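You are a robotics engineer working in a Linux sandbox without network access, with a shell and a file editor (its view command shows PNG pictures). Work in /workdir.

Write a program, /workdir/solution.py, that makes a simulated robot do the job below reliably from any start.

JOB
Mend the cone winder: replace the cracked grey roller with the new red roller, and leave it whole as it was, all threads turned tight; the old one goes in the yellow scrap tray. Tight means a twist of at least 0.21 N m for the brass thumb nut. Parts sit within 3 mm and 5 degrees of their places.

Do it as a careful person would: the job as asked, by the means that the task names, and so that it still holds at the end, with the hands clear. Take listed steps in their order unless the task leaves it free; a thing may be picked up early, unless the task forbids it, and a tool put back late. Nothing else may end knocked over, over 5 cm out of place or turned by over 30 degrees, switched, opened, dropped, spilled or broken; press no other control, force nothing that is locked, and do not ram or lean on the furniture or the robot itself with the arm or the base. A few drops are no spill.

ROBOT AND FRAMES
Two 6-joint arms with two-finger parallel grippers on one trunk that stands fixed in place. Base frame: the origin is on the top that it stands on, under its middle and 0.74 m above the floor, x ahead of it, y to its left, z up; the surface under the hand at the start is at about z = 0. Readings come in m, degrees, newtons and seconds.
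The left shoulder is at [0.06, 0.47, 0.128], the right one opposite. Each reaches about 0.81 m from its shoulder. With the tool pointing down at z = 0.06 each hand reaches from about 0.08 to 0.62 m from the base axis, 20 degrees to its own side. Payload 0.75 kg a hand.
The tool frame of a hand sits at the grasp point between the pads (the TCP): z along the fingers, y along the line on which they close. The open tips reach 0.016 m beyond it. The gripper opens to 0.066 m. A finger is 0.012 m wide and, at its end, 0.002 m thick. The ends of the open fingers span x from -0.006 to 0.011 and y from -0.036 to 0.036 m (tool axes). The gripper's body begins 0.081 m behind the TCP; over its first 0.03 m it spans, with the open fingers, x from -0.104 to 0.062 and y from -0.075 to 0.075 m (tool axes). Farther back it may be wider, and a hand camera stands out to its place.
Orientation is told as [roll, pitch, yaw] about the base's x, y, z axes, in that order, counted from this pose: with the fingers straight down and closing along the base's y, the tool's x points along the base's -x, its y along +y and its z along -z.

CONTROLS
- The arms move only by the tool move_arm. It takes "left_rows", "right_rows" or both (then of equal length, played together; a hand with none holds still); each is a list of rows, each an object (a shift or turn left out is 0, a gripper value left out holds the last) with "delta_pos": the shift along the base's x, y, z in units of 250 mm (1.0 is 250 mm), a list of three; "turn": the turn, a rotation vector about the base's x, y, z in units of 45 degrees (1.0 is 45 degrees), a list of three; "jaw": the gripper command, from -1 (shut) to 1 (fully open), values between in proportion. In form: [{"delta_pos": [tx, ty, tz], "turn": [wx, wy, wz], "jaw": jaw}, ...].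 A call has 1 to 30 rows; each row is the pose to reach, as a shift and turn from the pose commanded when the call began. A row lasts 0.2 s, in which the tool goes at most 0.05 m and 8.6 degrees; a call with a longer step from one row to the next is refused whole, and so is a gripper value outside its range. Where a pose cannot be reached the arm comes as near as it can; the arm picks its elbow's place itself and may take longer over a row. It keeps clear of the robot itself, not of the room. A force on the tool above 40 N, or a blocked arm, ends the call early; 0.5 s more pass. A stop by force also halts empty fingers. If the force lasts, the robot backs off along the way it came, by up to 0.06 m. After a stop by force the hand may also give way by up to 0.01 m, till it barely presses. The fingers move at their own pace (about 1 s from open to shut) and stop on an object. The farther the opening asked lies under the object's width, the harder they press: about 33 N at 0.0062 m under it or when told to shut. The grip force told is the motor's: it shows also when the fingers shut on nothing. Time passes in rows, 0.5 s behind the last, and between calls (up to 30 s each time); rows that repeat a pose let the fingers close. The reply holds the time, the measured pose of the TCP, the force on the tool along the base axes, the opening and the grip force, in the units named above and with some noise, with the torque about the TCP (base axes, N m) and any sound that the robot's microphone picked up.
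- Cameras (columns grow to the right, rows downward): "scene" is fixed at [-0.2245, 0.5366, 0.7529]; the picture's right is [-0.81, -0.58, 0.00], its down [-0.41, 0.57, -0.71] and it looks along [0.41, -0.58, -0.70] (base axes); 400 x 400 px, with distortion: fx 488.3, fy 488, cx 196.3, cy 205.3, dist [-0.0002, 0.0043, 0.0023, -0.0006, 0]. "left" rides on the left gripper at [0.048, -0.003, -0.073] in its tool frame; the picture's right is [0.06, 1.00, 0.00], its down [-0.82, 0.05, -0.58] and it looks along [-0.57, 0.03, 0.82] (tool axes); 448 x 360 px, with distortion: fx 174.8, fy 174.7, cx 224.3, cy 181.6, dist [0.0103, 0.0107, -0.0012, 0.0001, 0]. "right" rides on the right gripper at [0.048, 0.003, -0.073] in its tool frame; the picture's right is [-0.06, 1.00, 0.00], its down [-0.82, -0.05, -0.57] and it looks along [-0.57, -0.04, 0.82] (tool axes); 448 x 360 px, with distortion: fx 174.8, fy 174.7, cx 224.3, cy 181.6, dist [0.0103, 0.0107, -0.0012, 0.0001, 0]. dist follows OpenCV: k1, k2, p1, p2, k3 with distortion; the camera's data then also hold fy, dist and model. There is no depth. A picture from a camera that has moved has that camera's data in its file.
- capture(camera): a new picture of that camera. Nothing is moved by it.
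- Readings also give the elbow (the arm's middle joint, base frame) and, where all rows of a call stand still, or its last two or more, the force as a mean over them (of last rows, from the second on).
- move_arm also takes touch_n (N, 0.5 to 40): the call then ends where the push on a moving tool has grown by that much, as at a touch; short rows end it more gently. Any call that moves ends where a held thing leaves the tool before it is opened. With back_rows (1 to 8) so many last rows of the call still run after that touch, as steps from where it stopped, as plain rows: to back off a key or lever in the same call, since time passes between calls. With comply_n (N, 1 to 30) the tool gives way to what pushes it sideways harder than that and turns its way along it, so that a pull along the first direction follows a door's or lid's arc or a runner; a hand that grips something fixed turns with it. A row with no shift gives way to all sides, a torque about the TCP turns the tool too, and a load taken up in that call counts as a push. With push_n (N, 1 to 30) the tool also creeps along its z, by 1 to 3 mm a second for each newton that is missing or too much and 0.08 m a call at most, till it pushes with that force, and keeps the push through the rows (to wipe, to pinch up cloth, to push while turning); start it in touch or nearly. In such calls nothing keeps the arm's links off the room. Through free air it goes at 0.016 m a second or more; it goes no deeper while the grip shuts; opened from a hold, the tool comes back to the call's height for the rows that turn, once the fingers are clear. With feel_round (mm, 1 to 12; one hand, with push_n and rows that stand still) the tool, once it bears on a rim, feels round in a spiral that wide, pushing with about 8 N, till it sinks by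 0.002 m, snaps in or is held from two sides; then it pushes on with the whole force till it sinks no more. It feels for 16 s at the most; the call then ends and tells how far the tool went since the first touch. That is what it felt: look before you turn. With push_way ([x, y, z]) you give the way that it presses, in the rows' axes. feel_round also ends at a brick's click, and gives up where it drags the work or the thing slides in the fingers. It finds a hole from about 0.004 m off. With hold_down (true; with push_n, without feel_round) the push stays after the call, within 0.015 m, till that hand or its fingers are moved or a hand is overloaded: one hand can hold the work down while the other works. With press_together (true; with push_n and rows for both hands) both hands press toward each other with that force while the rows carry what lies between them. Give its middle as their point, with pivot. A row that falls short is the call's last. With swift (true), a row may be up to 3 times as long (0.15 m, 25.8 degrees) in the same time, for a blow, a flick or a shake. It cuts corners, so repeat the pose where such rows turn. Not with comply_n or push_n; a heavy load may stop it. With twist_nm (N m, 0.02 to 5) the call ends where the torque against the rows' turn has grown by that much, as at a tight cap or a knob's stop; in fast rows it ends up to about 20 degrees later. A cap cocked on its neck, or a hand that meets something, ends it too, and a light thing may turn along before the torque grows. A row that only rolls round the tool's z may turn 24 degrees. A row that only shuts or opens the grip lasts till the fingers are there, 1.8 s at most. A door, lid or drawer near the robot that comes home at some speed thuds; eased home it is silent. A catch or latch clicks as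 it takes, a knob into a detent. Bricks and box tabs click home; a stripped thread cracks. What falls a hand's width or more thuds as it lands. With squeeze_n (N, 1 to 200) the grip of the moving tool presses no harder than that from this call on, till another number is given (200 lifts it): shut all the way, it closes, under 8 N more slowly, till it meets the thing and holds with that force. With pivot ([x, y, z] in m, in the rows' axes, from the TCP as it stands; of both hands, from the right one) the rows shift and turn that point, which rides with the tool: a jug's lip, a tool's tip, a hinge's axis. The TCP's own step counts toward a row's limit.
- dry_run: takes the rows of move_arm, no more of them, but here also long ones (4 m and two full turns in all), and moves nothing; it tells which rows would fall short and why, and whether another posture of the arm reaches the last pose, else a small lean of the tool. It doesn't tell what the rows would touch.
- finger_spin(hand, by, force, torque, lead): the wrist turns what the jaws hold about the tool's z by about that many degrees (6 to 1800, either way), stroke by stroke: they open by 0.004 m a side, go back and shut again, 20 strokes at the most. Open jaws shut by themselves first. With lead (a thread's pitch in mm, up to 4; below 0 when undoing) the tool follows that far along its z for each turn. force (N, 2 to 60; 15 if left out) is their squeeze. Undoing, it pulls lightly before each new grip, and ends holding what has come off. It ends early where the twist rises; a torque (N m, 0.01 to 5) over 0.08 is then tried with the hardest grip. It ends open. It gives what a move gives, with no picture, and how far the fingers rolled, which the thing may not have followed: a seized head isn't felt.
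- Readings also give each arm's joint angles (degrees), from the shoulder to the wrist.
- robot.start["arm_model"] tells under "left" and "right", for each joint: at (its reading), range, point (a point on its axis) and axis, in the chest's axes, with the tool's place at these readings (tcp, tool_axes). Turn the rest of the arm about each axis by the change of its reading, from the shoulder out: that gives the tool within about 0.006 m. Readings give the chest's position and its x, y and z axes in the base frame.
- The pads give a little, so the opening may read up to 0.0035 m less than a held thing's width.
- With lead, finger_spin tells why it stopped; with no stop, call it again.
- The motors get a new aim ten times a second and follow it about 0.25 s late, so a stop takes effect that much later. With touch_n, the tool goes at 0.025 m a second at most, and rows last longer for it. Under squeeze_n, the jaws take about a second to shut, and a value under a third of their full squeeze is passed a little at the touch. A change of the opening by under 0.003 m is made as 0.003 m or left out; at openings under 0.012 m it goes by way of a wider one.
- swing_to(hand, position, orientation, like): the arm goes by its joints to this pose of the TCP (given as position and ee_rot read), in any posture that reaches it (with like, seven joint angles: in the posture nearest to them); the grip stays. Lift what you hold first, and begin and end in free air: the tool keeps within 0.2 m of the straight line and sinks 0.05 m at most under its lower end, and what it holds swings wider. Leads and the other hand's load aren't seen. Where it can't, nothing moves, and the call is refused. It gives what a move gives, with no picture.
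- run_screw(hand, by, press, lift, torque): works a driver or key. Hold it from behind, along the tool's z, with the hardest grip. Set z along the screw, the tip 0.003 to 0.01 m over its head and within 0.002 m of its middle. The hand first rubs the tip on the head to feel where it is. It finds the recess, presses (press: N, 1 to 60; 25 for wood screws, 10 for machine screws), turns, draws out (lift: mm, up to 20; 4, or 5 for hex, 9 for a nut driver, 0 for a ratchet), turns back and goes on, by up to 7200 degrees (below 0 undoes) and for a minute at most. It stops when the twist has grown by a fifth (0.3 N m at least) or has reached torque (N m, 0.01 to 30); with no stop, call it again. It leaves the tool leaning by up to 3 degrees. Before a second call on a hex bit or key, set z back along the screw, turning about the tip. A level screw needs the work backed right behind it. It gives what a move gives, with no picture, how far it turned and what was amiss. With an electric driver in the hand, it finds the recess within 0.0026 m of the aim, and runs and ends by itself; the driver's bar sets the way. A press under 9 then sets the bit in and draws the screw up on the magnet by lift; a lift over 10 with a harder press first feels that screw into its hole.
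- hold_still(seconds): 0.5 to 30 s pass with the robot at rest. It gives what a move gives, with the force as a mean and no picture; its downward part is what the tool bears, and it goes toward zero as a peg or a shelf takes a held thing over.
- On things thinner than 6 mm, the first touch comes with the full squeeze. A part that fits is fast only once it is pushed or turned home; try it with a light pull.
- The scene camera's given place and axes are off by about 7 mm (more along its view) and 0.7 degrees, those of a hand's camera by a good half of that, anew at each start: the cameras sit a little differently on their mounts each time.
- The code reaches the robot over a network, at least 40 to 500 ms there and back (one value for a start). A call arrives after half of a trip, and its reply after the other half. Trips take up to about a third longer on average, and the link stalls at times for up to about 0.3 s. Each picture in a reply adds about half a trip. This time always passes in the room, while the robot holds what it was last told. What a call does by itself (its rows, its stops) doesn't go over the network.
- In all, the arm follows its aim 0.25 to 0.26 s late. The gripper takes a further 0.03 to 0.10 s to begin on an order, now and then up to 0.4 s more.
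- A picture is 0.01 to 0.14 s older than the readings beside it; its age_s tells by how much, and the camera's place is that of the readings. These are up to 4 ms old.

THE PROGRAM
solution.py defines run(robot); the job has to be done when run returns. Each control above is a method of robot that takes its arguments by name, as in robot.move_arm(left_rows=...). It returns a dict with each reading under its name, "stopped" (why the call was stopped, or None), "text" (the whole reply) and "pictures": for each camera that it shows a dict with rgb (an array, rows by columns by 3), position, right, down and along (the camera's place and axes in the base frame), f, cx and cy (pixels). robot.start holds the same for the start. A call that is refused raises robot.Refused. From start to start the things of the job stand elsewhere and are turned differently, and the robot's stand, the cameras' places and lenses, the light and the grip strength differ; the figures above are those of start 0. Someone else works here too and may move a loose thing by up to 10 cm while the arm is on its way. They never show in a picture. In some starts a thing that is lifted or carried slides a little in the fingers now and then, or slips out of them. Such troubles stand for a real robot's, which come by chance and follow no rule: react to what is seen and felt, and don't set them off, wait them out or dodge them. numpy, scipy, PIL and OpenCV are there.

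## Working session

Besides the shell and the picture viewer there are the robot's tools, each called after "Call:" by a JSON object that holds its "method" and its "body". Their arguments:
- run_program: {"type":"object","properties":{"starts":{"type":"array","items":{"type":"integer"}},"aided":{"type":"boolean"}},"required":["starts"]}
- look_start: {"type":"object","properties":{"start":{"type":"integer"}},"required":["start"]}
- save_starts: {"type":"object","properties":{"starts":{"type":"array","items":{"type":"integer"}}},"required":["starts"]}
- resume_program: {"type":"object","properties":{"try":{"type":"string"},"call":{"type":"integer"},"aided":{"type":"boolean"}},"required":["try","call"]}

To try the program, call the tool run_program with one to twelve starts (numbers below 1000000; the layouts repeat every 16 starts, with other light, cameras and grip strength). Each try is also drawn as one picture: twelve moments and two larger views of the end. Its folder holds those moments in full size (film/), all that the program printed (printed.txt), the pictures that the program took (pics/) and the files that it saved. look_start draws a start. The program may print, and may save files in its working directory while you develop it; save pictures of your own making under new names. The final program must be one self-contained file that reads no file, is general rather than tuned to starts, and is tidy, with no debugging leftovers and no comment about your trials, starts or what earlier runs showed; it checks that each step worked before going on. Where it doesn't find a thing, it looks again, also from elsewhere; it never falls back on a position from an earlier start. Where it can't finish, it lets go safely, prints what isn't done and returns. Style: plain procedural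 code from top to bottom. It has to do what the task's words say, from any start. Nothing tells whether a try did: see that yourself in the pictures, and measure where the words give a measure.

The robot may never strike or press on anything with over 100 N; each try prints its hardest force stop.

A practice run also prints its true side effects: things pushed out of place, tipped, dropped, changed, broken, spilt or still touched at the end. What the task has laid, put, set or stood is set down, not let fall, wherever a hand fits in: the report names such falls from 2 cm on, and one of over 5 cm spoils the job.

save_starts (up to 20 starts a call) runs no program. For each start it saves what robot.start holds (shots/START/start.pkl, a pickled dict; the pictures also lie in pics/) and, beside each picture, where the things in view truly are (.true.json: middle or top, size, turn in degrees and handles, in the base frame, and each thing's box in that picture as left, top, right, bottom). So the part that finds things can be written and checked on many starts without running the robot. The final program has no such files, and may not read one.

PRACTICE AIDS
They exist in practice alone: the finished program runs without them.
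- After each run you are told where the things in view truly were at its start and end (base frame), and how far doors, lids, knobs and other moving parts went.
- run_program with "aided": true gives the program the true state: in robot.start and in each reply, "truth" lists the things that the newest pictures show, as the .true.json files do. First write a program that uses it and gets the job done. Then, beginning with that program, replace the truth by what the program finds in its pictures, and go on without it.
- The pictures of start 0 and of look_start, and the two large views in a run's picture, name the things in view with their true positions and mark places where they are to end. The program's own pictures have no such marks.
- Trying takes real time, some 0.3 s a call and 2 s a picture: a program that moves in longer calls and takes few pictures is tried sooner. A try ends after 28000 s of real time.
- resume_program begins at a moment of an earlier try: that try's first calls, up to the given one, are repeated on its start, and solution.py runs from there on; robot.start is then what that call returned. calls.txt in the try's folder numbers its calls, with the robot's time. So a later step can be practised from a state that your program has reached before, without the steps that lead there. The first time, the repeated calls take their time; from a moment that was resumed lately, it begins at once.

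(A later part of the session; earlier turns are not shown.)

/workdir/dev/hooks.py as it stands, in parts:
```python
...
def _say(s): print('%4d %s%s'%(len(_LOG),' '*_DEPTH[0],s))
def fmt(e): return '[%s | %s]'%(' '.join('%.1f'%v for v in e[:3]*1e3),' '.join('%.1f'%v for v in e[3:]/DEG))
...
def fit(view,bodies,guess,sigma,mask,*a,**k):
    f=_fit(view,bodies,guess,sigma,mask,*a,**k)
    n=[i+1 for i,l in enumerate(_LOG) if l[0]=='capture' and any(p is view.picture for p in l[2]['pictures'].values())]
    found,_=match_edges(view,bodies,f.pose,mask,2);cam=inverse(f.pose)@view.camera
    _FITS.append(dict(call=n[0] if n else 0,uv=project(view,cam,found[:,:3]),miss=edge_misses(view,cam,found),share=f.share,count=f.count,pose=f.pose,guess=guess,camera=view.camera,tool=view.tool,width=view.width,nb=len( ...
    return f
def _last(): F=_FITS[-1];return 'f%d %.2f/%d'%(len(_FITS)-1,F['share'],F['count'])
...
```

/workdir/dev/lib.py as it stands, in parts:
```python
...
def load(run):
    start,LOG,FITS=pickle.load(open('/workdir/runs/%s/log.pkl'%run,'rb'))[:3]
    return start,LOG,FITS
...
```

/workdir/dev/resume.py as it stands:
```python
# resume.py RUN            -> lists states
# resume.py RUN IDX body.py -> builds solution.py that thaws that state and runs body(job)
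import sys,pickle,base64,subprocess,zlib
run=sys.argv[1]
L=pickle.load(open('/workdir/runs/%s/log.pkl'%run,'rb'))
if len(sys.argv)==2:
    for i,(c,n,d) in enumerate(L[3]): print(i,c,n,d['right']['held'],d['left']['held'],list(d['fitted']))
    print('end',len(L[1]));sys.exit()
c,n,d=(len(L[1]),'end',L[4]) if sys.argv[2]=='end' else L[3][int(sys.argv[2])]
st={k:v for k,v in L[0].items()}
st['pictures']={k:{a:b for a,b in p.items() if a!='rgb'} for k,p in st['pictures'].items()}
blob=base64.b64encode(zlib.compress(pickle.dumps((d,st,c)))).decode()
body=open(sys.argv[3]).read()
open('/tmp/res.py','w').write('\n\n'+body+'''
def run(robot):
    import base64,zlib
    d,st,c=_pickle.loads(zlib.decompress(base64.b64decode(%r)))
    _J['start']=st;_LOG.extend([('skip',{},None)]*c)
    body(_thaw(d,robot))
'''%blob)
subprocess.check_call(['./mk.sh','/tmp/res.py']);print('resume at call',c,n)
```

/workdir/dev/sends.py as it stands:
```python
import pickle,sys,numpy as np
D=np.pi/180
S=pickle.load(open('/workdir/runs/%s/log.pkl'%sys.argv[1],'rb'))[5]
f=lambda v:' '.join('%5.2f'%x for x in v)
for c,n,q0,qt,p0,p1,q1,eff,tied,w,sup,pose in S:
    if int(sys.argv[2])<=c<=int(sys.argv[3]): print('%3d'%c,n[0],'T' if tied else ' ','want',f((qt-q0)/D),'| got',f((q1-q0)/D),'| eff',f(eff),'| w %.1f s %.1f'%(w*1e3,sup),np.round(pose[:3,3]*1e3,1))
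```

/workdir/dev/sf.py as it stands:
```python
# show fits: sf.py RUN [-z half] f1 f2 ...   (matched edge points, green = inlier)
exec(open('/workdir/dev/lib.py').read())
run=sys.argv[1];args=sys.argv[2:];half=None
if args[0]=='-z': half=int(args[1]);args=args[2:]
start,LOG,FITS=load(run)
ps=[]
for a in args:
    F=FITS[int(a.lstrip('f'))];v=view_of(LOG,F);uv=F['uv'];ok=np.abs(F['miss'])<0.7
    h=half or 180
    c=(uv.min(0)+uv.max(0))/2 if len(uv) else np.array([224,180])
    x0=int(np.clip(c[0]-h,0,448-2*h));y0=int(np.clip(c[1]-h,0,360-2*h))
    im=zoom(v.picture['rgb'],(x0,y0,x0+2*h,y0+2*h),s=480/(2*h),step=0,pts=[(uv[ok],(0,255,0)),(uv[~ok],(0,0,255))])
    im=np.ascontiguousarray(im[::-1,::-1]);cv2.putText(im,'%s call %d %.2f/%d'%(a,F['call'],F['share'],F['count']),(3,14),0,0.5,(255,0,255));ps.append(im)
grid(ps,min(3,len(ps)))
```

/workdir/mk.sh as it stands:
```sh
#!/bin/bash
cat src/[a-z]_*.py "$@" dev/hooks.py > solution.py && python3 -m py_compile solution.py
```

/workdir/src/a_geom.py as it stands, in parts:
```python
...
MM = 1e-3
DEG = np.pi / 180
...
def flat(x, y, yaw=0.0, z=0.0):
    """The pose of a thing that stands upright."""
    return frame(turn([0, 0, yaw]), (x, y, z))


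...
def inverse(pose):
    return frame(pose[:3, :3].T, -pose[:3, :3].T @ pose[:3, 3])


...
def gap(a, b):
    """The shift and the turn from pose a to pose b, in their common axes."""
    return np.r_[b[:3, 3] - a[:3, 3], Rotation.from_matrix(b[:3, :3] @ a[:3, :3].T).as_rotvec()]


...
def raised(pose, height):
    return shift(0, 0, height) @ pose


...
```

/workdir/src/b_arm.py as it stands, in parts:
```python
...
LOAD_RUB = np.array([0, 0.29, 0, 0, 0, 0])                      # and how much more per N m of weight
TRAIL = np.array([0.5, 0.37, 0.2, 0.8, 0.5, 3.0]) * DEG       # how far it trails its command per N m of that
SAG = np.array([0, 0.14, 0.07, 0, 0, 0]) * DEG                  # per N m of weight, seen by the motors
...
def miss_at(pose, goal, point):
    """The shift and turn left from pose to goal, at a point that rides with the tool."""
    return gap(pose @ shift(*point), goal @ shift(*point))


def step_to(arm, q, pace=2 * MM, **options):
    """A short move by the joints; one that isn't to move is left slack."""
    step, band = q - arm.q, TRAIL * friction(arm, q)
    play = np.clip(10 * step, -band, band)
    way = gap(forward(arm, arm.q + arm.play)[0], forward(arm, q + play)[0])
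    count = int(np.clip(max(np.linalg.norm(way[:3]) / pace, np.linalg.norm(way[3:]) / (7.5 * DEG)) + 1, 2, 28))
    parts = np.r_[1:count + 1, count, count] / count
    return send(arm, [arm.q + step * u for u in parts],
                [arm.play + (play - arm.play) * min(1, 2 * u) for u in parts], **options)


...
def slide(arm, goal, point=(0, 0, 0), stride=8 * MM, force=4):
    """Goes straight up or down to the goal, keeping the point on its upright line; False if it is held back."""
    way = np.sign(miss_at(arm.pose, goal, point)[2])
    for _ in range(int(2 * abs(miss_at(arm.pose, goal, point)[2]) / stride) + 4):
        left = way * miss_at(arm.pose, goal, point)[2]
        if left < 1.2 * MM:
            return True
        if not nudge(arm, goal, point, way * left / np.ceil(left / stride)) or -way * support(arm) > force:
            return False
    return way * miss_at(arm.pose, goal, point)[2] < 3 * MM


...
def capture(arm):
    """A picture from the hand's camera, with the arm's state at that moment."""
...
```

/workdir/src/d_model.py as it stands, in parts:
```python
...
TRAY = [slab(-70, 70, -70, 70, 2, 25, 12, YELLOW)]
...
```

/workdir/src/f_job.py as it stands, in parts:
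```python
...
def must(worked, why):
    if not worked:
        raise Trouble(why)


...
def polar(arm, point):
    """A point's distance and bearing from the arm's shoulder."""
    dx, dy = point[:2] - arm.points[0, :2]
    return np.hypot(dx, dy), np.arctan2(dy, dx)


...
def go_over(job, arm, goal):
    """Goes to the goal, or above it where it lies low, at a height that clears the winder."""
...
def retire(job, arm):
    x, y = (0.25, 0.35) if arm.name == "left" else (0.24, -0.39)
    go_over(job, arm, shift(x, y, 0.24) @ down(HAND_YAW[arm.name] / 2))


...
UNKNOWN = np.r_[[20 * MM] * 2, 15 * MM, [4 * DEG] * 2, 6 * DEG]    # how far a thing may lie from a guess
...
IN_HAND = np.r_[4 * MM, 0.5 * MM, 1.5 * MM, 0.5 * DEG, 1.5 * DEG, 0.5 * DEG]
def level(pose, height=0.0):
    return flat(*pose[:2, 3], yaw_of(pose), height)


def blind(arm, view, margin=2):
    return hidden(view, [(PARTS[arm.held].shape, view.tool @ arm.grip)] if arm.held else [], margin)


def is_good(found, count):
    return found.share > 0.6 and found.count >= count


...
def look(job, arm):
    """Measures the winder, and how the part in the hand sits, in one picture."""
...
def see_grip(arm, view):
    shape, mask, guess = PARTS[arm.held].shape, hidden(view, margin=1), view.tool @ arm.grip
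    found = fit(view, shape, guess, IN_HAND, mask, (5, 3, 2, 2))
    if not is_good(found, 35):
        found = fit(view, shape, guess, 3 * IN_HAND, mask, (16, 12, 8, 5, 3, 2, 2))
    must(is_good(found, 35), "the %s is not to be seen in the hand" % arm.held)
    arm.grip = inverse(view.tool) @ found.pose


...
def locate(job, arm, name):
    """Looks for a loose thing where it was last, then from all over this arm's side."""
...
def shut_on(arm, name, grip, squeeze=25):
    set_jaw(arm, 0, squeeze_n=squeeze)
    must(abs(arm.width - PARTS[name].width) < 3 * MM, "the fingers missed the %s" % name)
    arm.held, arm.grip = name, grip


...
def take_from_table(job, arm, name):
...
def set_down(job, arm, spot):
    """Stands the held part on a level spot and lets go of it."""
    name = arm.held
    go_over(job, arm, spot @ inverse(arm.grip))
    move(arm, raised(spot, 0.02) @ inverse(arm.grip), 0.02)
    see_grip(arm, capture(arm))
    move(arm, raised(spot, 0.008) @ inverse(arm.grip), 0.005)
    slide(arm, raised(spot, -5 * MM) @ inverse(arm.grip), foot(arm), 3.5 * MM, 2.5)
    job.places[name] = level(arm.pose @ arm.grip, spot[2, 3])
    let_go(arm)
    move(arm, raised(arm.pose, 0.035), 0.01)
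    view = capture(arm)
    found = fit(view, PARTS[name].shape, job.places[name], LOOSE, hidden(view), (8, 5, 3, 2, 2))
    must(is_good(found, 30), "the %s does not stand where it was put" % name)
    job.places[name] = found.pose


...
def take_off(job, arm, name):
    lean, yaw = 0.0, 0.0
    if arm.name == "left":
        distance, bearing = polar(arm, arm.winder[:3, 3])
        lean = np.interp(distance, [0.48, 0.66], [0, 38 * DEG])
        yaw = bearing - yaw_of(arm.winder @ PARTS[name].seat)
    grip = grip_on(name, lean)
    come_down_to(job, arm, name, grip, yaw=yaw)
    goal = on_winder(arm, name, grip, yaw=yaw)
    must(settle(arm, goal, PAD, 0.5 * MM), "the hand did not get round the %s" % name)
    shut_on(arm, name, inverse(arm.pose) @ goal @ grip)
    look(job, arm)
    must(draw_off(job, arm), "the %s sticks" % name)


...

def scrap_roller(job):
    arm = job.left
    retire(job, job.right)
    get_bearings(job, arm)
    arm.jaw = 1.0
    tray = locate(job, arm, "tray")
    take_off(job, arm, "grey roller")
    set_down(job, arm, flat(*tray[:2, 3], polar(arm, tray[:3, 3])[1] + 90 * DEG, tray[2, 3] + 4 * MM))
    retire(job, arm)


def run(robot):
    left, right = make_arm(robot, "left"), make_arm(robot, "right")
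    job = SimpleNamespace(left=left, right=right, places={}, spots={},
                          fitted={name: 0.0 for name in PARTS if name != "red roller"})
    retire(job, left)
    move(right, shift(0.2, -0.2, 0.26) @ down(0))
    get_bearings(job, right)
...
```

View /workdir/start0/pics/000_scene.png

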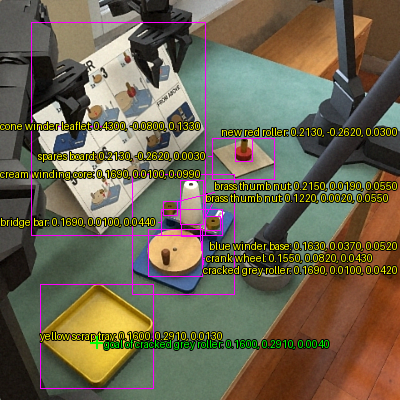

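```bash
cd /workdir && ls runs | tail -8 && tail -45 runs/016_start6/printed.txt | cut -c1-220 && tail -22 runs/016_start13/printed.txt | cut -c1-220; python3 dev/resume.py 016_start6; python3 dev/resume.py 016_start13 | tail -5
```

```text
014_start0
014_start13
014_start6
015_start0
015_start13
015_start6
016_start13
016_start6
 396  look f51 0.85/308 W [137.3 -108.1 0.7 | 0.0 -0.0 -81.0]
 396  seat near nut f52 0.80/75 [-0.3 -0.3 5.7 | 0.1 -0.1 0.1]
 401  roll True [-0.1 0.3 7.0 | 0.5 0.2 45.4] w 25.5 F [-2 -8 -1] b 0.0 Tz 0.01
 409  roll True [-0.2 -0.2 6.1 | 0.4 -0.0 44.7] w 25.5 F [ 0 -6  1] b 0.0 Tz 0.00
 414  roll True [0.2 0.2 6.6 | 0.5 0.0 44.8] w 25.5 F [-1 -3  0] b 0.0 Tz -0.01
 418  roll True [-0.5 -0.5 7.5 | 0.2 -0.1 44.2] w 25.5 F [ 0 -6 -2] b 0.0 Tz -0.07
 424  roll True [-0.2 -0.5 6.0 | 0.7 0.1 45.1] w 25.5 F [-1 -7 -6] b 0.0 Tz -0.02
 426  look f53 0.83/298 W [137.2 -108.1 0.7 | 0.0 -0.0 -81.0]
 426  seat near nut f54 0.78/73 [-0.3 -0.4 6.4 | 0.1 0.1 0.2]
 430  roll True [-0.3 0.0 7.4 | 0.4 -0.1 44.1] w 25.5 F [ 0 -7  0] b 0.0 Tz 0.05
 435  look f56 0.75/177 W [137.5 -107.5 1.8 | 0.1 0.2 -81.0] held 0.87/61 grip [-0.2 0.1 -2.4 | -0.4 -0.2 0.1] seat [-0.8 -0.4 4.4 | -0.3 -0.1 0.0]
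 435  draw_off 
 444   slide True [-0.6 -0.2 0.3 | 0.6 -0.1 0.1] w 25.2 F [  0 -10  -7] b -1.0 Tz 0.03
 445   look f58 0.75/178 W [137.7 -107.7 1.2 | -0.1 0.3 -80.9] held 0.77/54 grip [-0.4 0.2 -2.2 | -0.4 -0.0 0.1] seat [0.0 0.6 18.4 | -0.6 0.2 -0.2]
 445 set_down 
 454  slide False [0.0 -0.0 -3.4 | 0.0 0.3 -0.2] w 25.2 F [11  0  8] b 7.9 Tz -0.02
 457 stands f60 0.77/60 [-0.3 0.1 -1.7 | 0.2 -0.0 0.2]
 457 take_off ['bar']
 461  look f61 0.97/469 W [137.0 -108.5 0.2 | -0.1 0.2 -80.8]
 463  look f62 0.96/501 W [136.5 -108.4 0.4 | -0.4 0.1 -80.7]
 467  slide True [-0.6 -0.9 -1.0 | -0.3 0.1 0.1] w 40.9 F [-2 -3  5] b 0.0 Tz 0.04
 471  settle True [0.2 0.1 -1.3 | -0.1 -0.2 -0.0]
 473  look f64 0.98/277 W [136.3 -107.8 1.2 | -0.1 -0.1 -80.7] held 0.73/168 grip [-1.0 0.2 -1.7 | -0.2 -1.0 -0.2] seat [-0.4 -1.3 -1.0 | -0.1 -0.6 -0.1]
 473  draw_off 
 487   slide True [-0.8 -1.9 -0.5 | 0.2 -0.2 0.0] w 25.2 F [ -2 -10  -6] b 0.0 Tz 0.06
 488   look f66 1.00/248 W [137.1 -108.4 0.5 | 0.1 0.0 -80.8] held 0.80/183 grip [-0.9 0.2 -1.7 | -0.2 -0.7 -0.2] seat [0.9 2.8 67.2 | -0.3 0.7 -0.0]
 488 set_down 
 497  slide False [-1.6 -0.3 -4.3 | 0.1 0.2 0.1] w 25.2 F [-14   5   6] b 6.7 Tz -0.03
 500 stands f68 0.97/231 [1.6 0.4 -0.8 | -0.8 -0.1 -0.2]
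 500 scrap_roller 
 500  retire 
 503  get_bearings 
 523   survey True left mount [-0.6 3.4 -0.7 | 0.2 0.2 0.0] zeros [-0.   -0.75  0.42  2.62  0.01  1.56] shares [0.94, 0.92, 0.93, 0.95, 0.93, 0.95, 0.96, 0.93]
 523  locate ['tray']
 525   loose [ 28.  247.8 -10.1] [(0.9, 104), (0.5, 66), (0.34, 61), (0.55, 59), (0.37, 48)]
 525  take_off ['grey roller']
 527   look f87 0.94/330 W [139.7 -114.6 1.1 | -0.1 0.4 -83.0]
 529   look f88 0.92/306 W [139.8 -114.7 0.6 | 0.0 0.1 -83.1]
 533   slide True [0.2 -1.0 2.0 | 0.3 0.2 0.1] w 31.0 F [  2 -12   0] b 0.0 Tz -0.01
 536   settle True [0.1 -0.0 -0.8 | 0.3 -0.0 0.1]
 538   XX look: the grey roller is not to be seen in the hand
 538   XX take_off: the grey roller is not to be seen in the hand
 538  XX scrap_roller: the grey roller is not to be seen in the hand
EXC Trouble('the grey roller is not to be seen in the hand') [('run', 1293), ('run', 1201), ('scrap_roller', 1184), ('take_off', 1065), ('look', 842), ('see_grip', 857), ('must', 739)]
cpu 15.8 calls 538 pics 60
 469   look f66 1.00/246 W [185.4 -155.4 0.7 | 0.1 0.0 -90.0] held 0.78/199 grip [0.0 -0.5 -1.8 | 0.1 -0.4 -0.3] seat [1.7 1.0 67.0 | -0.4 1.5 -0.7]
 469 set_down 
 478  slide False [0.9 -0.5 -4.2 | 0.0 -0.1 -0.2] w 25.2 F [-7  1 18] b 13.4 Tz 0.04
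 481 stands f68 0.95/222 [-1.8 0.7 -0.6 | 0.0 -0.0 0.1]
 481 scrap_roller 
 481  retire 
 484  get_bearings 
 504   survey True left mount [-1.3 0.1 4.6 | 0.3 -0.0 -0.0] zeros [-0.   -0.22 -0.13 -4.64 -1.57 -0.25] shares [0.93, 0.95, 0.78, 0.99, 0.95, 0.9, 0.94, 0.95]
 504  locate ['tray']
 506   loose [112.4 226.1  -5.9] [(0.86, 106), (0.82, 100), (0.32, 45), (0.22, 36), (0.43, 52)]
 506  take_off ['grey roller']
 508   look f87 0.91/300 W [205.2 -140.1 0.3 | -0.2 0.3 -87.1]
 510   look f88 0.89/326 W [205.6 -140.3 0.4 | -0.2 0.3 -87.1]
 514   slide True [1.4 -0.8 0.9 | 0.1 0.1 0.2] w 30.9 F [ 2 -6  6] b 0.8 Tz -0.04
 520   settle True [-0.2 0.4 -4.0 | 0.2 0.0 -0.1]
 522   look f90 1.00/238 W [205.6 -140.4 0.5 | -0.1 0.4 -87.2] held 0.65/88 grip [-23.2 0.2 2.7 | 0.0 31.8 -0.1] seat [0.9 -0.1 0.2 | 0.5 0.2 -169.3]
 522   draw_off 
 547    slide False [0.2 -1.2 35.2 | -0.7 -0.1 -0.0] w 15.0 F [ -2   8 -10] b -1.3 Tz 0.05
 547   XX take_off: the grey roller sticks
 547  XX scrap_roller: the grey roller sticks
EXC Trouble('the grey roller sticks') [('run', 1293), ('run', 1201), ('scrap_roller', 1184), ('take_off', 1066), ('must', 739)]
cpu 14.7 calls 547 pics 60
0 0 retire None None ['core', 'far nut', 'near nut', 'bar', 'grey roller']
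1 2 get_bearings None None ['core', 'far nut', 'near nut', 'bar', 'grey roller']
2 22 choose_places None None ['core', 'far nut', 'near nut', 'bar', 'grey roller']
3 27 take_off None None ['core', 'far nut', 'near nut', 'bar', 'grey roller']
4 40 draw_off core None ['core', 'far nut', 'near nut', 'bar', 'grey roller']
5 57 set_down core None ['far nut', 'near nut', 'bar', 'grey roller']
6 71 unscrew None None ['far nut', 'near nut', 'bar', 'grey roller']
7 237 draw_off far nut None ['far nut', 'near nut', 'bar', 'grey roller']
8 250 set_down far nut None ['near nut', 'bar', 'grey roller']
9 263 unscrew None None ['near nut', 'bar', 'grey roller']
10 435 draw_off near nut None ['near nut', 'bar', 'grey roller']
11 445 set_down near nut None ['bar', 'grey roller']
12 457 take_off None None ['bar', 'grey roller']
13 473 draw_off bar None ['bar', 'grey roller']
14 488 set_down bar None ['grey roller']
15 500 scrap_roller None None ['grey roller']
16 500 retire None None ['grey roller']
17 503 get_bearings None None ['grey roller']
18 523 locate None None ['grey roller']
19 525 take_off None None ['grey roller']
end 538
17 484 get_bearings None None ['grey roller']
18 504 locate None None ['grey roller']
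19 506 take_off None None ['grey roller']
20 522 draw_off None grey roller ['grey roller']
end 547
```

```bash
cd /workdir && python3 dev/sends.py 016_start13 508 547 | cut -c1-210
```

```text
509 l   want  0.16  1.88  3.10  0.08 -5.61  0.41 | got  0.35  1.55  3.42 -0.09 -6.26  0.72 | eff  0.31  2.57  2.11  0.06 -0.29  0.01 | w 30.9 s 0.0 [ 203.6 -139.8   97. ]
511 l   want -0.24  0.59 -0.05  0.27  0.18 -0.39 | got -0.23  0.87  0.11  0.64 -0.07 -0.61 | eff -0.94  2.68 -1.88  0.10  0.32  0.05 | w 30.9 s 0.0 [ 204.4 -138.8   86.8]
512 l   want -0.01  0.33  0.94 -0.37 -1.47  0.21 | got -0.09  0.86  0.41 -0.38 -1.08  0.29 | eff  0.22  3.13  2.16 -0.01 -0.29  0.02 | w 30.9 s 0.1 [ 206.4 -139.1   76.5]
513 l   want  0.08 -0.00  1.33  0.01 -1.72 -0.08 | got  0.02  0.04  1.10  0.14 -1.61 -0.46 | eff  0.32  0.57  1.75  0.13 -0.31  0.07 | w 30.9 s 0.0 [ 205.9 -139.2   71.4]
514 l   want  0.06  0.33  0.73 -0.13 -0.98  0.37 | got  0.19  0.11  1.36 -0.22 -1.49  0.32 | eff  0.09  3.04  2.42  0.04 -0.30  0.03 | w 30.9 s 0.8 [ 204.  -137.9   63.6]
515 l   want -0.13  0.00  0.00  0.09 -0.34  0.05 | got -0.01 -0.02 -0.24 -0.02 -0.57  0.29 | eff -0.11 -0.17  1.97  0.06 -0.31  0.04 | w 30.9 s 0.0 [ 204.8 -140.6   66.4]
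516 l   want -0.12  0.00  0.21  0.10  0.29 -0.23 | got -0.05  0.02  0.05  0.12  0.74 -0.14 | eff  0.06  0.14  0.51 -0.11  0.30 -0.10 | w 30.9 s 0.0 [ 204.5 -138.2   64.6]
517 l   want -0.07  0.00  0.00 -0.01 -0.22 -0.10 | got -0.13 -0.05  0.03  0.02  0.04 -0.21 | eff -0.25  0.28 -1.36  0.03 -0.04  0.01 | w 30.9 s 0.0 [ 205.8 -137.7   64.9]
518 l   want  0.06  0.00  0.00 -0.03 -0.29  0.11 | got  0.01  0.01 -0.09 -0.02 -0.84  0.11 | eff -0.12 -0.10  1.83  0.06 -0.31  0.06 | w 30.9 s 0.0 [ 206.4 -140.5   66.8]
519 l   want  0.05  0.00  0.26 -0.03  0.28  0.01 | got  0.06 -0.01  0.53 -0.28  0.19  0.12 | eff  0.14 -0.04  2.20  0.07 -0.16  0.09 | w 30.9 s 0.2 [ 205.7 -137.6   62.9]
520 l   want -0.00  0.00 -0.25  0.26  0.07 -0.11 | got -0.02 -0.02 -1.12  0.28  1.22 -0.06 | eff  0.22  0.60 -1.80  0.04  0.31  0.03 | w 30.9 s 0.0 [ 205.6 -139.1   68.5]
523 l T want  0.05 -0.44 -0.66 -0.13  0.75  0.11 | got  0.10 -0.18 -0.52 -0.41  0.79  0.42 | eff  0.49 -3.56 -2.19 -0.05  0.36 -0.03 | w 15.0 s -0.3 [ 205.6 -139.5   73.1]
524 l T want -0.04 -0.48 -0.48  0.27  0.52 -0.31 | got -0.04 -0.25 -0.20  0.06  0.46 -0.14 | eff -0.25 -3.87 -2.27  0.05  0.30  0.01 | w 15.0 s -0.8 [ 205.8 -139.2   76.4]
525 l T want -0.01 -0.40 -0.57  0.21  0.51 -0.18 | got  0.03 -0.25 -0.21 -0.05  0.36  0.08 | eff  0.50 -3.88 -2.55 -0.05  0.34 -0.01 | w 15.0 s -1.2 [ 205.7 -139.3   79.9]
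526 l T want -0.03 -0.36 -0.74  0.27  0.75 -0.25 | got  0.02 -0.08 -0.67 -0.06  0.94  0.12 | eff  0.11 -3.37 -2.64 -0.05  0.31 -0.01 | w 15.0 s -1.4 [ 205.7 -139.4   83.7]
527 l T want -0.05 -0.46 -0.42  0.33  0.33 -0.37 | got -0.04 -0.20 -0.05  0.14  0.15 -0.13 | eff  0.41 -4.52 -2.82 -0.11  0.31 -0.09 | w 15.0 s -1.8 [ 205.7 -139.3   86. ]
528 l T want -0.01 -0.40 -0.67  0.19  0.62 -0.25 | got  0.05 -0.02 -0.71 -0.21  0.92  0.25 | eff  0.35 -2.97 -2.72 -0.09  0.36 -0.02 | w 15.0 s -1.6 [ 205.8 -139.5   89.4]
529 l T want -0.06 -0.53 -0.28  0.40  0.18 -0.50 | got -0.03 -0.03 -0.23  0.14  0.26 -0.11 | eff -0.16 -4.21 -2.53 -0.07  0.35 -0.02 | w 15.0 s -1.3 [ 205.8 -139.7   90.9]
530 l T want -0.03 -0.56 -0.20  0.26  0.12 -0.39 | got  0.02 -0.12  0.07 -0.02  0.04  0.04 | eff  0.34 -3.78 -2.53 -0.10  0.30 -0.04 | w 15.0 s -1.1 [ 205.5 -139.4   91.6]
531 l T want -0.05 -0.48 -0.34  0.28  0.18 -0.43 | got -0.02 -0.00 -0.23 -0.01  0.23  0.00 | eff  0.63 -4.18 -2.60 -0.08  0.34 -0.01 | w 15.0 s -1.3 [ 205.8 -139.6   92.8]
532 l T want -0.04 -0.52 -0.23  0.29  0.12 -0.43 | got  0.01 -0.04 -0.34 -0.03  0.47  0.06 | eff  0.03 -3.93 -2.66 -0.14  0.34 -0.06 | w 15.0 s -1.4 [ 205.8 -139.6   94.6]
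533 l T want -0.05 -0.61 -0.17  0.32  0.05 -0.48 | got  0.01 -0.28  0.04 -0.03  0.04  0.03 | eff -0.00 -3.93 -2.29 -0.05  0.34 -0.04 | w 15.0 s -0.9 [ 205.7 -139.5   97.4]
534 l T want -0.06 -0.43 -0.48  0.34  0.38 -0.51 | got  0.01 -0.05 -0.49 -0.04  0.64  0.08 | eff -0.35 -3.60 -3.27 -0.04  0.30 -0.01 | w 15.0 s -3.0 [ 205.7 -139.6  100.2]
535 l T want -0.07 -0.49 -0.28  0.38  0.14 -0.58 | got -0.02 -0.04 -0.06  0.01  0.10 -0.02 | eff -0.42 -3.99 -1.71 -0.03  0.36 -0.01 | w 15.0 s -1.0 [ 205.9 -139.5  100.9]
536 l T want -0.05 -0.52 -0.41  0.38  0.29 -0.56 | got  0.05 -0.02 -0.35 -0.05  0.46  0.11 | eff -0.34 -3.96 -2.77 -0.07  0.34 -0.01 | w 15.0 s -1.7 [ 205.5 -139.6  102.7]
537 l T want -0.10 -0.56 -0.25  0.43  0.08 -0.68 | got -0.02 -0.03 -0.24 -0.00  0.27  0.00 | eff -0.08 -4.06 -3.03 -0.08  0.30 -0.01 | w 15.0 s -2.4 [ 205.7 -139.7  104.2]
538 l T want -0.08 -0.58 -0.17  0.43  0.02 -0.68 | got -0.15 -0.14  0.17  0.61 -0.19 -0.88 | eff  0.28 -4.34  1.03  0.03 -0.42 -0.02 | w 15.0 s -1.6 [ 205.7 -139.6  104.8]
539 l T want  0.07 -0.46 -0.41 -0.17  0.31  0.20 | got  0.07  0.03 -0.41 -0.26  0.46  0.35 | eff  0.55 -4.00  0.56 -0.22 -0.46 -0.11 | w 15.0 s -1.0 [ 205.7 -139.8  106.5]
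540 l T want -0.00 -0.55 -0.18  0.09  0.08 -0.14 | got  0.02 -0.08 -0.07 -0.02  0.15  0.04 | eff  0.19 -3.35 -2.16  0.03  0.35 -0.01 | w 15.0 s -0.2 [ 205.5 -139.7  107.6]
541 l T want -0.02 -0.51 -0.23  0.11  0.08 -0.18 | got -0.02 -0.16 -0.20 -0.01  0.36  0.01 | eff -0.47 -4.01 -2.43 -0.00  0.30 -0.03 | w 15.0 s -1.0 [ 205.7 -139.4  110.1]
542 l T want -0.00 -0.47 -0.44  0.12  0.26 -0.20 | got -0.01 -0.10 -0.46  0.03  0.57 -0.08 | eff  0.03 -3.26 -2.26 -0.01  0.35 -0.02 | w 15.0 s -0.4 [ 205.7 -139.5  113.4]
543 l T want  0.00 -0.47 -0.34  0.09  0.15 -0.12 | got  0.02 -0.00 -0.36 -0.03  0.36  0.06 | eff  0.68 -3.78 -0.03 -0.16 -0.46 -0.08 | w 15.0 s -0.7 [ 205.7 -139.8  115.3]
544 l T want -0.02 -0.52 -0.19  0.13  0.05 -0.18 | got -0.01 -0.09 -0.22  0.05  0.32 -0.11 | eff -0.94 -2.84 -2.62  0.05  0.31  0.02 | w 15.0 s -1.3 [ 205.6 -139.7  117.3]
545 l T want -0.01 -0.52 -0.37  0.08  0.23 -0.07 | got  0.06  0.02 -0.68 -0.26  0.76  0.17 | eff  0.61 -2.61 -1.01 -0.22 -0.37 -0.09 | w 15.0 s 0.0 [ 205.7 -139.9  120.4]
546 l T want -0.07 -0.62 -0.05  0.34 -0.11 -0.25 | got -0.00 -0.07 -0.06  0.06  0.12  0.06 | eff -0.17 -2.65 -3.65  0.03  0.30 -0.02 | w 15.0 s -3.9 [ 205.6 -139.8  121.4]
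547 l T want -0.07 -0.57 -0.10  0.28 -0.09 -0.31 | got -0.05 -0.05  0.08  0.22 -0.12 -0.27 | eff  0.12 -2.62 -2.61  0.00  0.20 -0.03 | w 15.0 s -1.3 [ 205.5 -139.9  121.6]
```

```bash
cd /workdir && python3 dev/sf.py 016_start6 -z 90 f88 f89 f90 && python3 -c "
import pickle
L=pickle.load(open('runs/016_start6/log.pkl','rb'))
print(L[1][-2][2]['text']); print(len(L[2]))"
```

```text
clock: 1082.0
left_position: [0.1466, -0.1146, 0.0675]
left_ee_rot: [3.3, -23.6, -85.5]
left_contact_force: [0.2, 6.9, 0.5]
left_mean force: [0.1, 5.0, -1.42]
left_ft_torque: [-0.21, -0.03, -0.02]
left_gripper_width: 0.0153
left_grasp_force: 21.7
left_joint angles: [82.3, 35.7, 0.0, 71.0, -2.6, 49.5, -1.3]
left_elbow: [0.0901, 0.248, 0.337]
right_position: [0.2512, -0.3947, 0.2432]
right_ee_rot: [-3.5, -0.5, 42.2]
right_contact_force: [-0.1, -0.7, -0.2]
right_mean force: [-0.51, -0.33, -0.16]
right_ft_torque: [0.0, 0.0, 0.01]
right_gripper_width: 0.0413
right_grasp_force: 0.1
right_joint angles: [24.6, -30.1, 0.0, 115.3, -3.2, 93.3, -17.8]
right_elbow: [-0.03, -0.5109, 0.417]
left joints allow a turn about the tool's z of: [170.0, -170.0]
chest position: [-0.0, 0.0001, 0.128]
chest axes: [[1.0, 0.0, 0.0], [0.0, 1.0, 0.0], [0.0, 0.0, 1.0]]
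91
```

```bash
cd /workdir && python3 - <<'E'
import re
def sub(f,a,b):
    s=open(f).read();assert s.count(a)==1,(f,a,s.count(a));open(f,'w').write(s.replace(a,b))
sub('src/b_arm.py',"TRAIL = np.array([0.5, 0.37, 0.2, 0.8, 0.5, 3.0]) * DEG       #","TRAIL = np.array([0.5, 0.39, 0.145, 0.8, 0.33, 3.0]) * DEG      #")
sub('src/b_arm.py',"""    play = np.clip(10 * step, -band, band)
    way =""","""    band[1:3] += np.clip(np.sign(step) * arm.play - band, 0, [0, 0.6 * DEG, 0.3 * DEG, 0, 0, 0])[1:3]
    play = np.clip(10 * step, -band, band)
    way =""")
sub('src/b_arm.py',"range(int(2 * abs(miss_at(arm.pose, goal, point)[2]) / stride) + 4)","range(int(3 * abs(miss_at(arm.pose, goal, point)[2]) / stride) + 5)")
sub('src/f_job.py',"""    if not is_good(found, 35):
        found = fit(view, shape, guess, 3 * IN_HAND""","""    if arm.tied and not is_good(found, 35):
        return
    if not is_good(found, 35):
        found = fit(view, shape, guess, 3 * IN_HAND""")
sub('src/f_job.py',"""    shut_on(arm, name, inverse(arm.pose) @ goal @ grip)
    look(job, arm)
    must(draw_off""","""    shut_on(arm, name, inverse(arm.pose) @ goal @ grip)
    arm.tied = True
    look(job, arm)
    must(draw_off""")
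sub('src/f_job.py',"""    tray = locate(job, arm, "tray")
    take_off(job, arm, "grey roller")
    set_down(job, arm, flat(*tray[:2, 3], polar(arm, tray[:3, 3])[1] + 90 * DEG, tray[2, 3] + 4 * MM))
""","""    tray = locate(job, arm, "tray")
    take_off(job, arm, "grey roller")
    for _ in range(2):
        go_over(job, arm, in_tray(arm, tray) @ inverse(arm.grip))
        view = capture(arm)
        found = fit(view, TRAY, level(tray, tray[2, 3]), UNKNOWN / 2, blind(arm, view), (12, 8, 5, 3, 2, 2))
        if is_good(found, 50):
            break
        tray = locate(job, arm, "tray")
    must(is_good(found, 50), "the tray is not where it was")
    set_down(job, arm, in_tray(arm, found.pose))
""")
sub('src/f_job.py',"""def scrap_roller(job):""","""def in_tray(arm, tray):
    return flat(*tray[:2, 3], polar(arm, tray[:3, 3])[1] + 90 * DEG, tray[2, 3] + 4 * MM)


def scrap_roller(job):""")
sub('src/f_job.py',"slide(arm, raised(spot, -5 * MM) @","slide(arm, raised(spot, -10 * MM) @")
E
cat > /tmp/b1.py <<'E'
def body(job):
    arm=job.left
    tray = locate(job, arm, "tray")
    take_off(job, arm, "grey roller")
    for _ in range(2):
        go_over(job, arm, in_tray(arm, tray) @ inverse(arm.grip))
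        view = capture(arm)
        found = fit(view, TRAY, level(tray, tray[2, 3]), UNKNOWN / 2, blind(arm, view), (12, 8, 5, 3, 2, 2))
        _say('tray %s %s'%(_last(),fmt(gap(tray,found.pose))))
        if is_good(found, 50):
            break
        tray = locate(job, arm, "tray")
    must(is_good(found, 50), "the tray is not where it was")
    set_down(job, arm, in_tray(arm, found.pose))
    retire(job,arm)
    right=job.right
    for name in ("red roller", "bar", "far nut"):
        right.jaw = 1.0
        take_from_table(job, right, name)
        (screw_on if "nut" in name else put_on)(job, right)
E
python3 dev/resume.py 016_start13 18 /tmp/b1.py
```

```text
resume at call 504 locate
```

Call:
{"method": "resume_program", "body": {"try": "016_start13", "call": 504}}

```text
start 13: the program ran to its end; ended at 1001 s after 4 calls; force stops 0; side effects: none; picture: runs/017_start13/film.png
truly, at the start (base frame, m): blue winder base middle [0.184, -0.122, 0.052], turned -89.0 degrees; crank wheel middle [0.183, -0.077, 0.043], turned -89.0 degrees; new red roller middle [0.161, -0.335, 0.03], turned -55.0 degrees; bridge bar middle [0.184, -0.149, 0.044], turned -89.0 degrees; cream winding core middle [0.184, -0.149, 0.099], turned -89.0 degrees; brass thumb nut middle [0.137, -0.15, 0.055], turned -89.0 degrees; brass thumb nut middle [0.231, -0.148, 0.055], turned -89.0 degrees; cracked grey roller middle [0.184, -0.149, 0.042], turned -89.0 degrees; scrap top [0.104, 0.218, 0.004], turned -130.0 degrees; blue towel middle [0.29, 0.466, 0.026], its own corners [[0.234, 0.38, 0.009], [0.267, 0.435, 0.001], [0.325, 0.55, 0.001], [0.23, 0.43, 0.014]], 16% lying open; spares board middle [0.161, -0.335, 0.003], turned -55.0 degrees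; cone winder leaflet middle [0.417, -0.056, 0.133], turned -94.0 degrees
truly, at the end (base frame, m): blue winder base middle [0.184, -0.122, 0.052], turned -89.0 degrees; crank wheel middle [0.183, -0.077, 0.043], turned -89.0 degrees; new red roller middle [0.161, -0.335, 0.03], turned -55.0 degrees; bridge bar middle [0.265, -0.555, 0.004], turned 1.0 degrees; cream winding core middle [0.441, -0.456, 0.043], turned -89.0 degrees; brass thumb nut middle [0.345, -0.458, 0.008], turned -112.0 degrees; brass thumb nut middle [0.277, -0.459, 0.008], turned -111.0 degrees; cracked grey roller middle [0.184, -0.15, 0.042], turned -89.0 degrees; scrap top [0.104, 0.218, 0.004], turned -130.0 degrees; spares board middle [0.161, -0.335, 0.003], turned -55.0 degrees; cone winder leaflet middle [0.417, -0.056, 0.133], turned -94.0 degrees; yellow scrap tray middle [0.104, 0.218, 0.013], turned -130.0 degrees
 504 locate ['tray']
 506  loose [112.6 226.   -6.5] [(0.81, 101), (0.73, 89), (0.25, 39), (0.22, 37), (0.45, 55)]
 506 take_off ['grey roller']
EXC TypeError('body() takes 1 positional argument but 2 were given') [('run', 1337), ('run', 1250), ('body', 1228), ('take_off', 1064), ('come_down_to', 1035), ('look', 844), ('winder_bodies', 633), ('cone', 566)]
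cpu 0.2 calls 508 pics 2
```

```bash
cd /workdir && sed -i 's/    body(_thaw(d,robot))/    practice(_thaw(d,robot))/' dev/resume.py && sed -i 's/^def body/def practice/' /tmp/b1.py && python3 dev/resume.py 016_start13 18 /tmp/b1.py
```

```text
resume at call 504 locate
```

Call:
{"method": "resume_program", "body": {"try": "016_start13", "call": 504}}

```text
start 13: the program ran to its end; ended at 1071 s after 50 calls; force stops 0; side effects: cw worn is still touched; picture: runs/018_start13/film.png
truly, at the start (base frame, m): blue winder base middle [0.184, -0.122, 0.052], turned -89.0 degrees; crank wheel middle [0.183, -0.077, 0.043], turned -89.0 degrees; new red roller middle [0.161, -0.335, 0.03], turned -55.0 degrees; bridge bar middle [0.184, -0.149, 0.044], turned -89.0 degrees; cream winding core middle [0.184, -0.149, 0.099], turned -89.0 degrees; brass thumb nut middle [0.137, -0.15, 0.055], turned -89.0 degrees; brass thumb nut middle [0.231, -0.148, 0.055], turned -89.0 degrees; cracked grey roller middle [0.184, -0.149, 0.042], turned -89.0 degrees; scrap top [0.104, 0.218, 0.004], turned -130.0 degrees; blue towel middle [0.29, 0.466, 0.026], its own corners [[0.234, 0.38, 0.009], [0.267, 0.435, 0.001], [0.325, 0.55, 0.001], [0.23, 0.43, 0.014]], 16% lying open; spares board middle [0.161, -0.335, 0.003], turned -55.0 degrees; cone winder leaflet middle [0.417, -0.056, 0.133], turned -94.0 degrees
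truly, at the end (base frame, m): blue winder base middle [0.184, -0.122, 0.052], turned -89.0 degrees; crank wheel middle [0.183, -0.077, 0.043], turned -89.0 degrees; new red roller middle [0.161, -0.335, 0.03], turned -55.0 degrees; bridge bar middle [0.265, -0.555, 0.004], turned 1.0 degrees; cream winding core middle [0.441, -0.456, 0.043], turned -89.0 degrees; brass thumb nut middle [0.345, -0.458, 0.008], turned -112.0 degrees; brass thumb nut middle [0.277, -0.459, 0.008], turned -111.0 degrees; cracked grey roller middle [0.184, -0.15, 0.095], turned -89.0 degrees; scrap top [0.104, 0.218, 0.004], turned -130.0 degrees; spares board middle [0.161, -0.335, 0.003], turned -55.0 degrees; cone winder leaflet middle [0.417, -0.056, 0.133], turned -94.0 degrees; yellow scrap tray middle [0.104, 0.218, 0.013], turned -130.0 degrees
 504 locate ['tray']
 506  loose [112.3 226.   -6.4] [(0.92, 115), (0.33, 48), (0.41, 47), (0.45, 54), (0.24, 40)]
 506 take_off ['grey roller']
 508  look f5 0.91/311 W [205.3 -140.6 0.7 | -0.1 0.3 -87.1]
 510  look f6 0.89/323 W [205.5 -140.1 0.2 | -0.2 0.3 -87.1]
 514  slide True [-0.2 -0.6 2.4 | -0.0 -0.1 0.1] w 30.9 F [-1  3  5] b 0.6 Tz 0.06
 515  settle True [0.0 -0.2 0.2 | -0.0 -0.0 0.1]
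 517  look f8 1.00/236 W [205.6 -140.3 0.4 | -0.2 0.4 -87.1] held 0.62/79 grip [-20.9 -0.2 4.7 | -0.3 31.4 0.1] seat [0.9 0.1 0.4 | 0.5 0.5 -169.2]
 517  draw_off 
 554   slide False [0.5 -1.4 35.5 | -0.7 -0.1 0.2] w 15.0 F [ 2 -6 -8] b -1.9 Tz -0.02
 554  XX take_off: the grey roller sticks
EXC Trouble('the grey roller sticks') [('run', 1337), ('run', 1250), ('practice', 1228), ('take_off', 1070), ('must', 740)]
cpu 0.9 calls 554 pics 4
```

```bash
cd /workdir && python3 dev/sends.py 018_start13 514 554 | cut -c1-210
```

```text
514 l   want -0.02  0.58  0.34  0.14 -0.93 -0.15 | got -0.09  0.64  0.72  0.32 -1.34 -0.39 | eff  0.12  3.76  1.47 -0.13 -0.07 -0.12 | w 30.9 s 0.6 [ 205.5 -138.    61.9]
515 l   want  0.07  0.00 -0.52 -0.18  0.60  0.24 | got  0.04 -0.07 -0.30 -0.06  0.37  0.11 | eff  0.39 -1.06 -2.01  0.02  0.34  0.01 | w 30.9 s 0.0 [ 205.3 -138.4   64.1]
518 l T want  0.10 -0.42 -0.69 -0.43  0.76  0.25 | got  0.03  0.01 -0.54 -0.28  0.73  0.18 | eff  0.30 -3.35 -2.66 -0.11  0.36 -0.06 | w 15.0 s -1.5 [ 205.8 -138.7   68.5]
519 l T want  0.07 -0.55 -0.33 -0.15  0.34  0.06 | got  0.07 -0.07 -0.72 -0.10  1.09  0.20 | eff -0.05 -3.22 -3.06 -0.02  0.38  0.01 | w 15.0 s -2.5 [ 205.3 -138.8   72.3]
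520 l T want  0.00 -0.68  0.07 -0.05 -0.23 -0.14 | got  0.02 -0.14  0.16 -0.16 -0.21 -0.06 | eff  0.49 -4.43  0.30 -0.14  0.08 -0.09 | w 15.0 s -1.7 [ 205.5 -138.8   73. ]
521 l T want -0.02 -0.59 -0.16  0.11  0.08 -0.08 | got -0.08 -0.14 -0.13  0.31  0.27 -0.27 | eff -0.41 -4.24 -2.75  0.03  0.32  0.02 | w 15.0 s -1.7 [ 205.6 -138.7   75. ]
522 l T want  0.06 -0.59 -0.26 -0.19  0.18  0.18 | got  0.04 -0.10 -0.19 -0.12  0.28  0.22 | eff  0.08 -4.36 -2.78 -0.12  0.37 -0.06 | w 15.0 s -1.8 [ 205.4 -138.8   76.9]
523 l T want  0.01 -0.58 -0.24 -0.08  0.17 -0.04 | got  0.02 -0.06 -0.37 -0.05  0.56 -0.26 | eff  0.33 -4.60 -1.28 -0.02 -0.16 -0.01 | w 15.0 s -2.0 [ 205.3 -138.8   79.1]
524 l T want -0.01 -0.63 -0.06 -0.02 -0.09  0.22 | got  0.03 -0.10 -0.05 -0.22  0.11  0.62 | eff -0.02 -4.66 -1.82 -0.02  0.28  0.00 | w 15.0 s -2.1 [ 205.5 -138.7   80.3]
525 l T want -0.04 -0.59 -0.12  0.20 -0.03 -0.40 | got -0.01 -0.01 -0.09  0.06  0.10 -0.13 | eff  0.25 -5.44 -2.90 -0.04  0.39 -0.02 | w 15.0 s -3.3 [ 205.4 -138.8   80.8]
526 l T want -0.03 -0.61 -0.08  0.14 -0.06 -0.27 | got -0.01 -0.06  0.04  0.00 -0.08 -0.01 | eff  0.05 -4.27 -2.22 -0.06  0.42 -0.01 | w 15.0 s -1.4 [ 205.5 -138.9   81.3]
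527 l T want -0.03 -0.57 -0.17  0.14  0.09 -0.26 | got -0.01 -0.03 -0.26  0.06  0.37  0.06 | eff  0.84 -4.66 -1.39 -0.16 -0.03 -0.14 | w 15.0 s -2.1 [ 205.5 -138.9   82.7]
528 l T want -0.01 -0.65 -0.12  0.08  0.03 -0.32 | got -0.08 -0.05 -0.33  0.30  0.48 -0.24 | eff  1.13 -4.96 -1.88 -0.14 -0.10 -0.12 | w 15.0 s -2.5 [ 205.6 -138.9   84.6]
529 l T want  0.06 -0.69  0.03 -0.21 -0.18 -0.09 | got  0.05 -0.13  0.11 -0.18 -0.05 -0.20 | eff  0.87 -5.02 -0.31 -0.11 -0.01 -0.05 | w 15.0 s -2.6 [ 205.5 -138.7   85.4]
530 l T want  0.02 -0.60 -0.15 -0.04 -0.03  0.11 | got -0.00 -0.06 -0.08 -0.00  0.13  0.18 | eff  0.77 -4.23 -1.88 -0.22  0.07 -0.12 | w 15.0 s -1.4 [ 205.5 -138.7   86.4]
531 l T want  0.02 -0.58 -0.16 -0.03 -0.01 -0.08 | got  0.04 -0.09  0.08 -0.16 -0.10  0.13 | eff  0.80 -4.47 -2.89 -0.28  0.32 -0.15 | w 15.0 s -2.0 [ 205.5 -138.7   86.9]
532 l T want -0.02 -0.52 -0.29  0.13  0.16 -0.21 | got -0.02  0.06 -0.37  0.13  0.41 -0.08 | eff -0.05 -4.70 -3.42 -0.05  0.37 -0.04 | w 15.0 s -3.4 [ 205.5 -139.    88.1]
533 l T want -0.00 -0.63 -0.03  0.00 -0.09 -0.14 | got -0.00 -0.13  0.09 -0.00 -0.06 -0.00 | eff  0.41 -4.34 -2.84 -0.08  0.32 -0.03 | w 15.0 s -1.9 [ 205.5 -138.9   89. ]
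534 l T want -0.00 -0.54 -0.21  0.01  0.10 -0.13 | got -0.02 -0.03 -0.56  0.11  0.78 -0.04 | eff -0.01 -4.45 -1.93 -0.11 -0.07 -0.08 | w 15.0 s -1.7 [ 205.4 -138.9   91.7]
535 l T want  0.02 -0.67 -0.01 -0.10 -0.16 -0.10 | got  0.00 -0.04 -0.19 -0.03  0.26 -0.32 | eff -0.34 -4.71 -0.75 -0.04 -0.41 -0.04 | w 15.0 s -2.1 [ 205.5 -138.9   93. ]
536 l T want  0.02 -0.68  0.05 -0.07 -0.25  0.22 | got -0.04 -0.09  0.09  0.15 -0.11 -0.14 | eff -0.02 -4.99  0.35  0.03 -0.37  0.04 | w 15.0 s -2.6 [ 205.5 -138.8   93.5]
537 l T want  0.05 -0.61 -0.10 -0.22 -0.07  0.36 | got  0.01  0.02 -0.35 -0.09  0.43  0.18 | eff  0.10 -3.46 -1.49 -0.24  0.00 -0.13 | w 15.0 s -0.1 [ 205.6 -138.9   95. ]
538 l T want  0.04 -0.69  0.11 -0.13 -0.29  0.17 | got -0.01 -0.13  0.25  0.01 -0.31 -0.04 | eff  0.40 -5.17  0.60  0.03 -0.51  0.01 | w 15.0 s -2.9 [ 205.7 -139.    95.3]
539 l T want  0.05 -0.57 -0.17 -0.14  0.06  0.21 | got  0.03 -0.16  0.16 -0.02 -0.10  0.03 | eff  0.53 -4.26 -2.78 -0.06  0.30 -0.05 | w 15.0 s -1.7 [ 205.4 -138.8   96.1]
540 l T want  0.02 -0.44 -0.42 -0.12  0.28  0.18 | got  0.02 -0.05 -0.39 -0.04  0.54  0.08 | eff  0.35 -4.16 -3.15 -0.02  0.27  0.02 | w 15.0 s -2.7 [ 205.2 -138.8   98.4]
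541 l T want  0.00 -0.52 -0.38 -0.08  0.23  0.10 | got -0.04 -0.04 -0.62  0.11  0.76 -0.05 | eff  0.12 -4.65 -2.20 -0.21  0.05 -0.13 | w 15.0 s -2.1 [ 205.4 -138.9  101.8]
542 l T want  0.04 -0.60 -0.11 -0.19 -0.06  0.15 | got  0.00 -0.02 -0.06 -0.00  0.08  0.01 | eff -0.08 -4.91 -3.36 -0.22  0.33 -0.12 | w 15.0 s -3.2 [ 205.4 -138.9  102.3]
543 l T want  0.04 -0.59 -0.11 -0.18 -0.07  0.14 | got  0.01 -0.01 -0.11 -0.02  0.13  0.03 | eff  0.48 -4.25 -2.61 -0.20  0.28 -0.11 | w 15.0 s -1.4 [ 205.3 -139.   103. ]
544 l T want  0.03 -0.60 -0.06 -0.17 -0.10  0.11 | got  0.00 -0.08  0.10 -0.00 -0.12 -0.01 | eff  0.62 -3.96 -2.16 -0.23  0.19 -0.10 | w 15.0 s -0.9 [ 205.3 -139.   103.4]
545 l T want  0.02 -0.54 -0.21 -0.16  0.08  0.12 | got  0.01 -0.05 -0.50 -0.10  0.64  0.19 | eff  0.72 -3.50 -2.83 -0.28  0.15 -0.14 | w 15.0 s -1.9 [ 205.5 -139.   106.3]
546 l T want  0.02 -0.63 -0.16 -0.06  0.02 -0.08 | got  0.08 -0.07 -0.37 -0.21  0.56 -0.12 | eff  0.08 -3.98 -0.63 -0.06 -0.55 -0.05 | w 15.0 s -1.0 [ 205.2 -138.9  108.6]
547 l T want -0.06 -0.63 -0.04  0.15 -0.22  0.03 | got -0.06 -0.02 -0.11  0.17  0.10  0.20 | eff  0.58 -3.66 -1.00 -0.02 -0.55  0.01 | w 15.0 s -0.5 [ 205.4 -138.9  109.4]
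548 l T want  0.00 -0.63 -0.01 -0.02 -0.21 -0.17 | got  0.00 -0.07  0.08 -0.01 -0.09 -0.18 | eff  0.34 -4.60  0.57 -0.18 -0.57 -0.10 | w 15.0 s -2.0 [ 205.4 -138.9  109.8]
549 l T want -0.00 -0.57 -0.13 -0.01 -0.07  0.01 | got -0.03 -0.07 -0.09  0.13  0.06 -0.11 | eff  0.47 -5.34 -1.08 -0.15 -0.53 -0.10 | w 15.0 s -3.2 [ 205.4 -139.1  111.1]
550 l T want  0.03 -0.54 -0.18 -0.14  0.05  0.11 | got -0.02 -0.08 -0.07  0.00  0.15 -0.01 | eff  0.30 -3.61 -3.12 -0.02  0.33 -0.00 | w 15.0 s -2.6 [ 205.6 -138.9  112.2]
551 l T want  0.04 -0.49 -0.23 -0.14  0.05  0.12 | got  0.03 -0.07 -0.15 -0.03  0.22  0.06 | eff  0.16 -4.33 -3.18  0.05  0.29  0.04 | w 15.0 s -2.7 [ 205.3 -138.9  113.6]
552 l T want  0.01 -0.47 -0.24 -0.11  0.03  0.05 | got  0.06 -0.07 -0.34 -0.19  0.41  0.19 | eff  0.77 -4.41 -1.22 -0.22 -0.51 -0.13 | w 15.0 s -1.7 [ 205.2 -139.1  116. ]
553 l T want -0.05 -0.50 -0.34  0.08  0.17 -0.14 | got -0.08  0.01 -0.39  0.22  0.47 -0.08 | eff -0.44 -4.33 -3.29  0.08  0.32  0.03 | w 15.0 s -3.0 [ 205.5 -139.   117.8]
554 l T want  0.03 -0.56 -0.14 -0.14 -0.07 -0.06 | got  0.02 -0.10  0.08 -0.02 -0.05 -0.32 | eff  0.22 -4.57 -1.87 -0.20 -0.02 -0.08 | w 15.0 s -1.9 [ 205.2 -138.9  118.4]
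```

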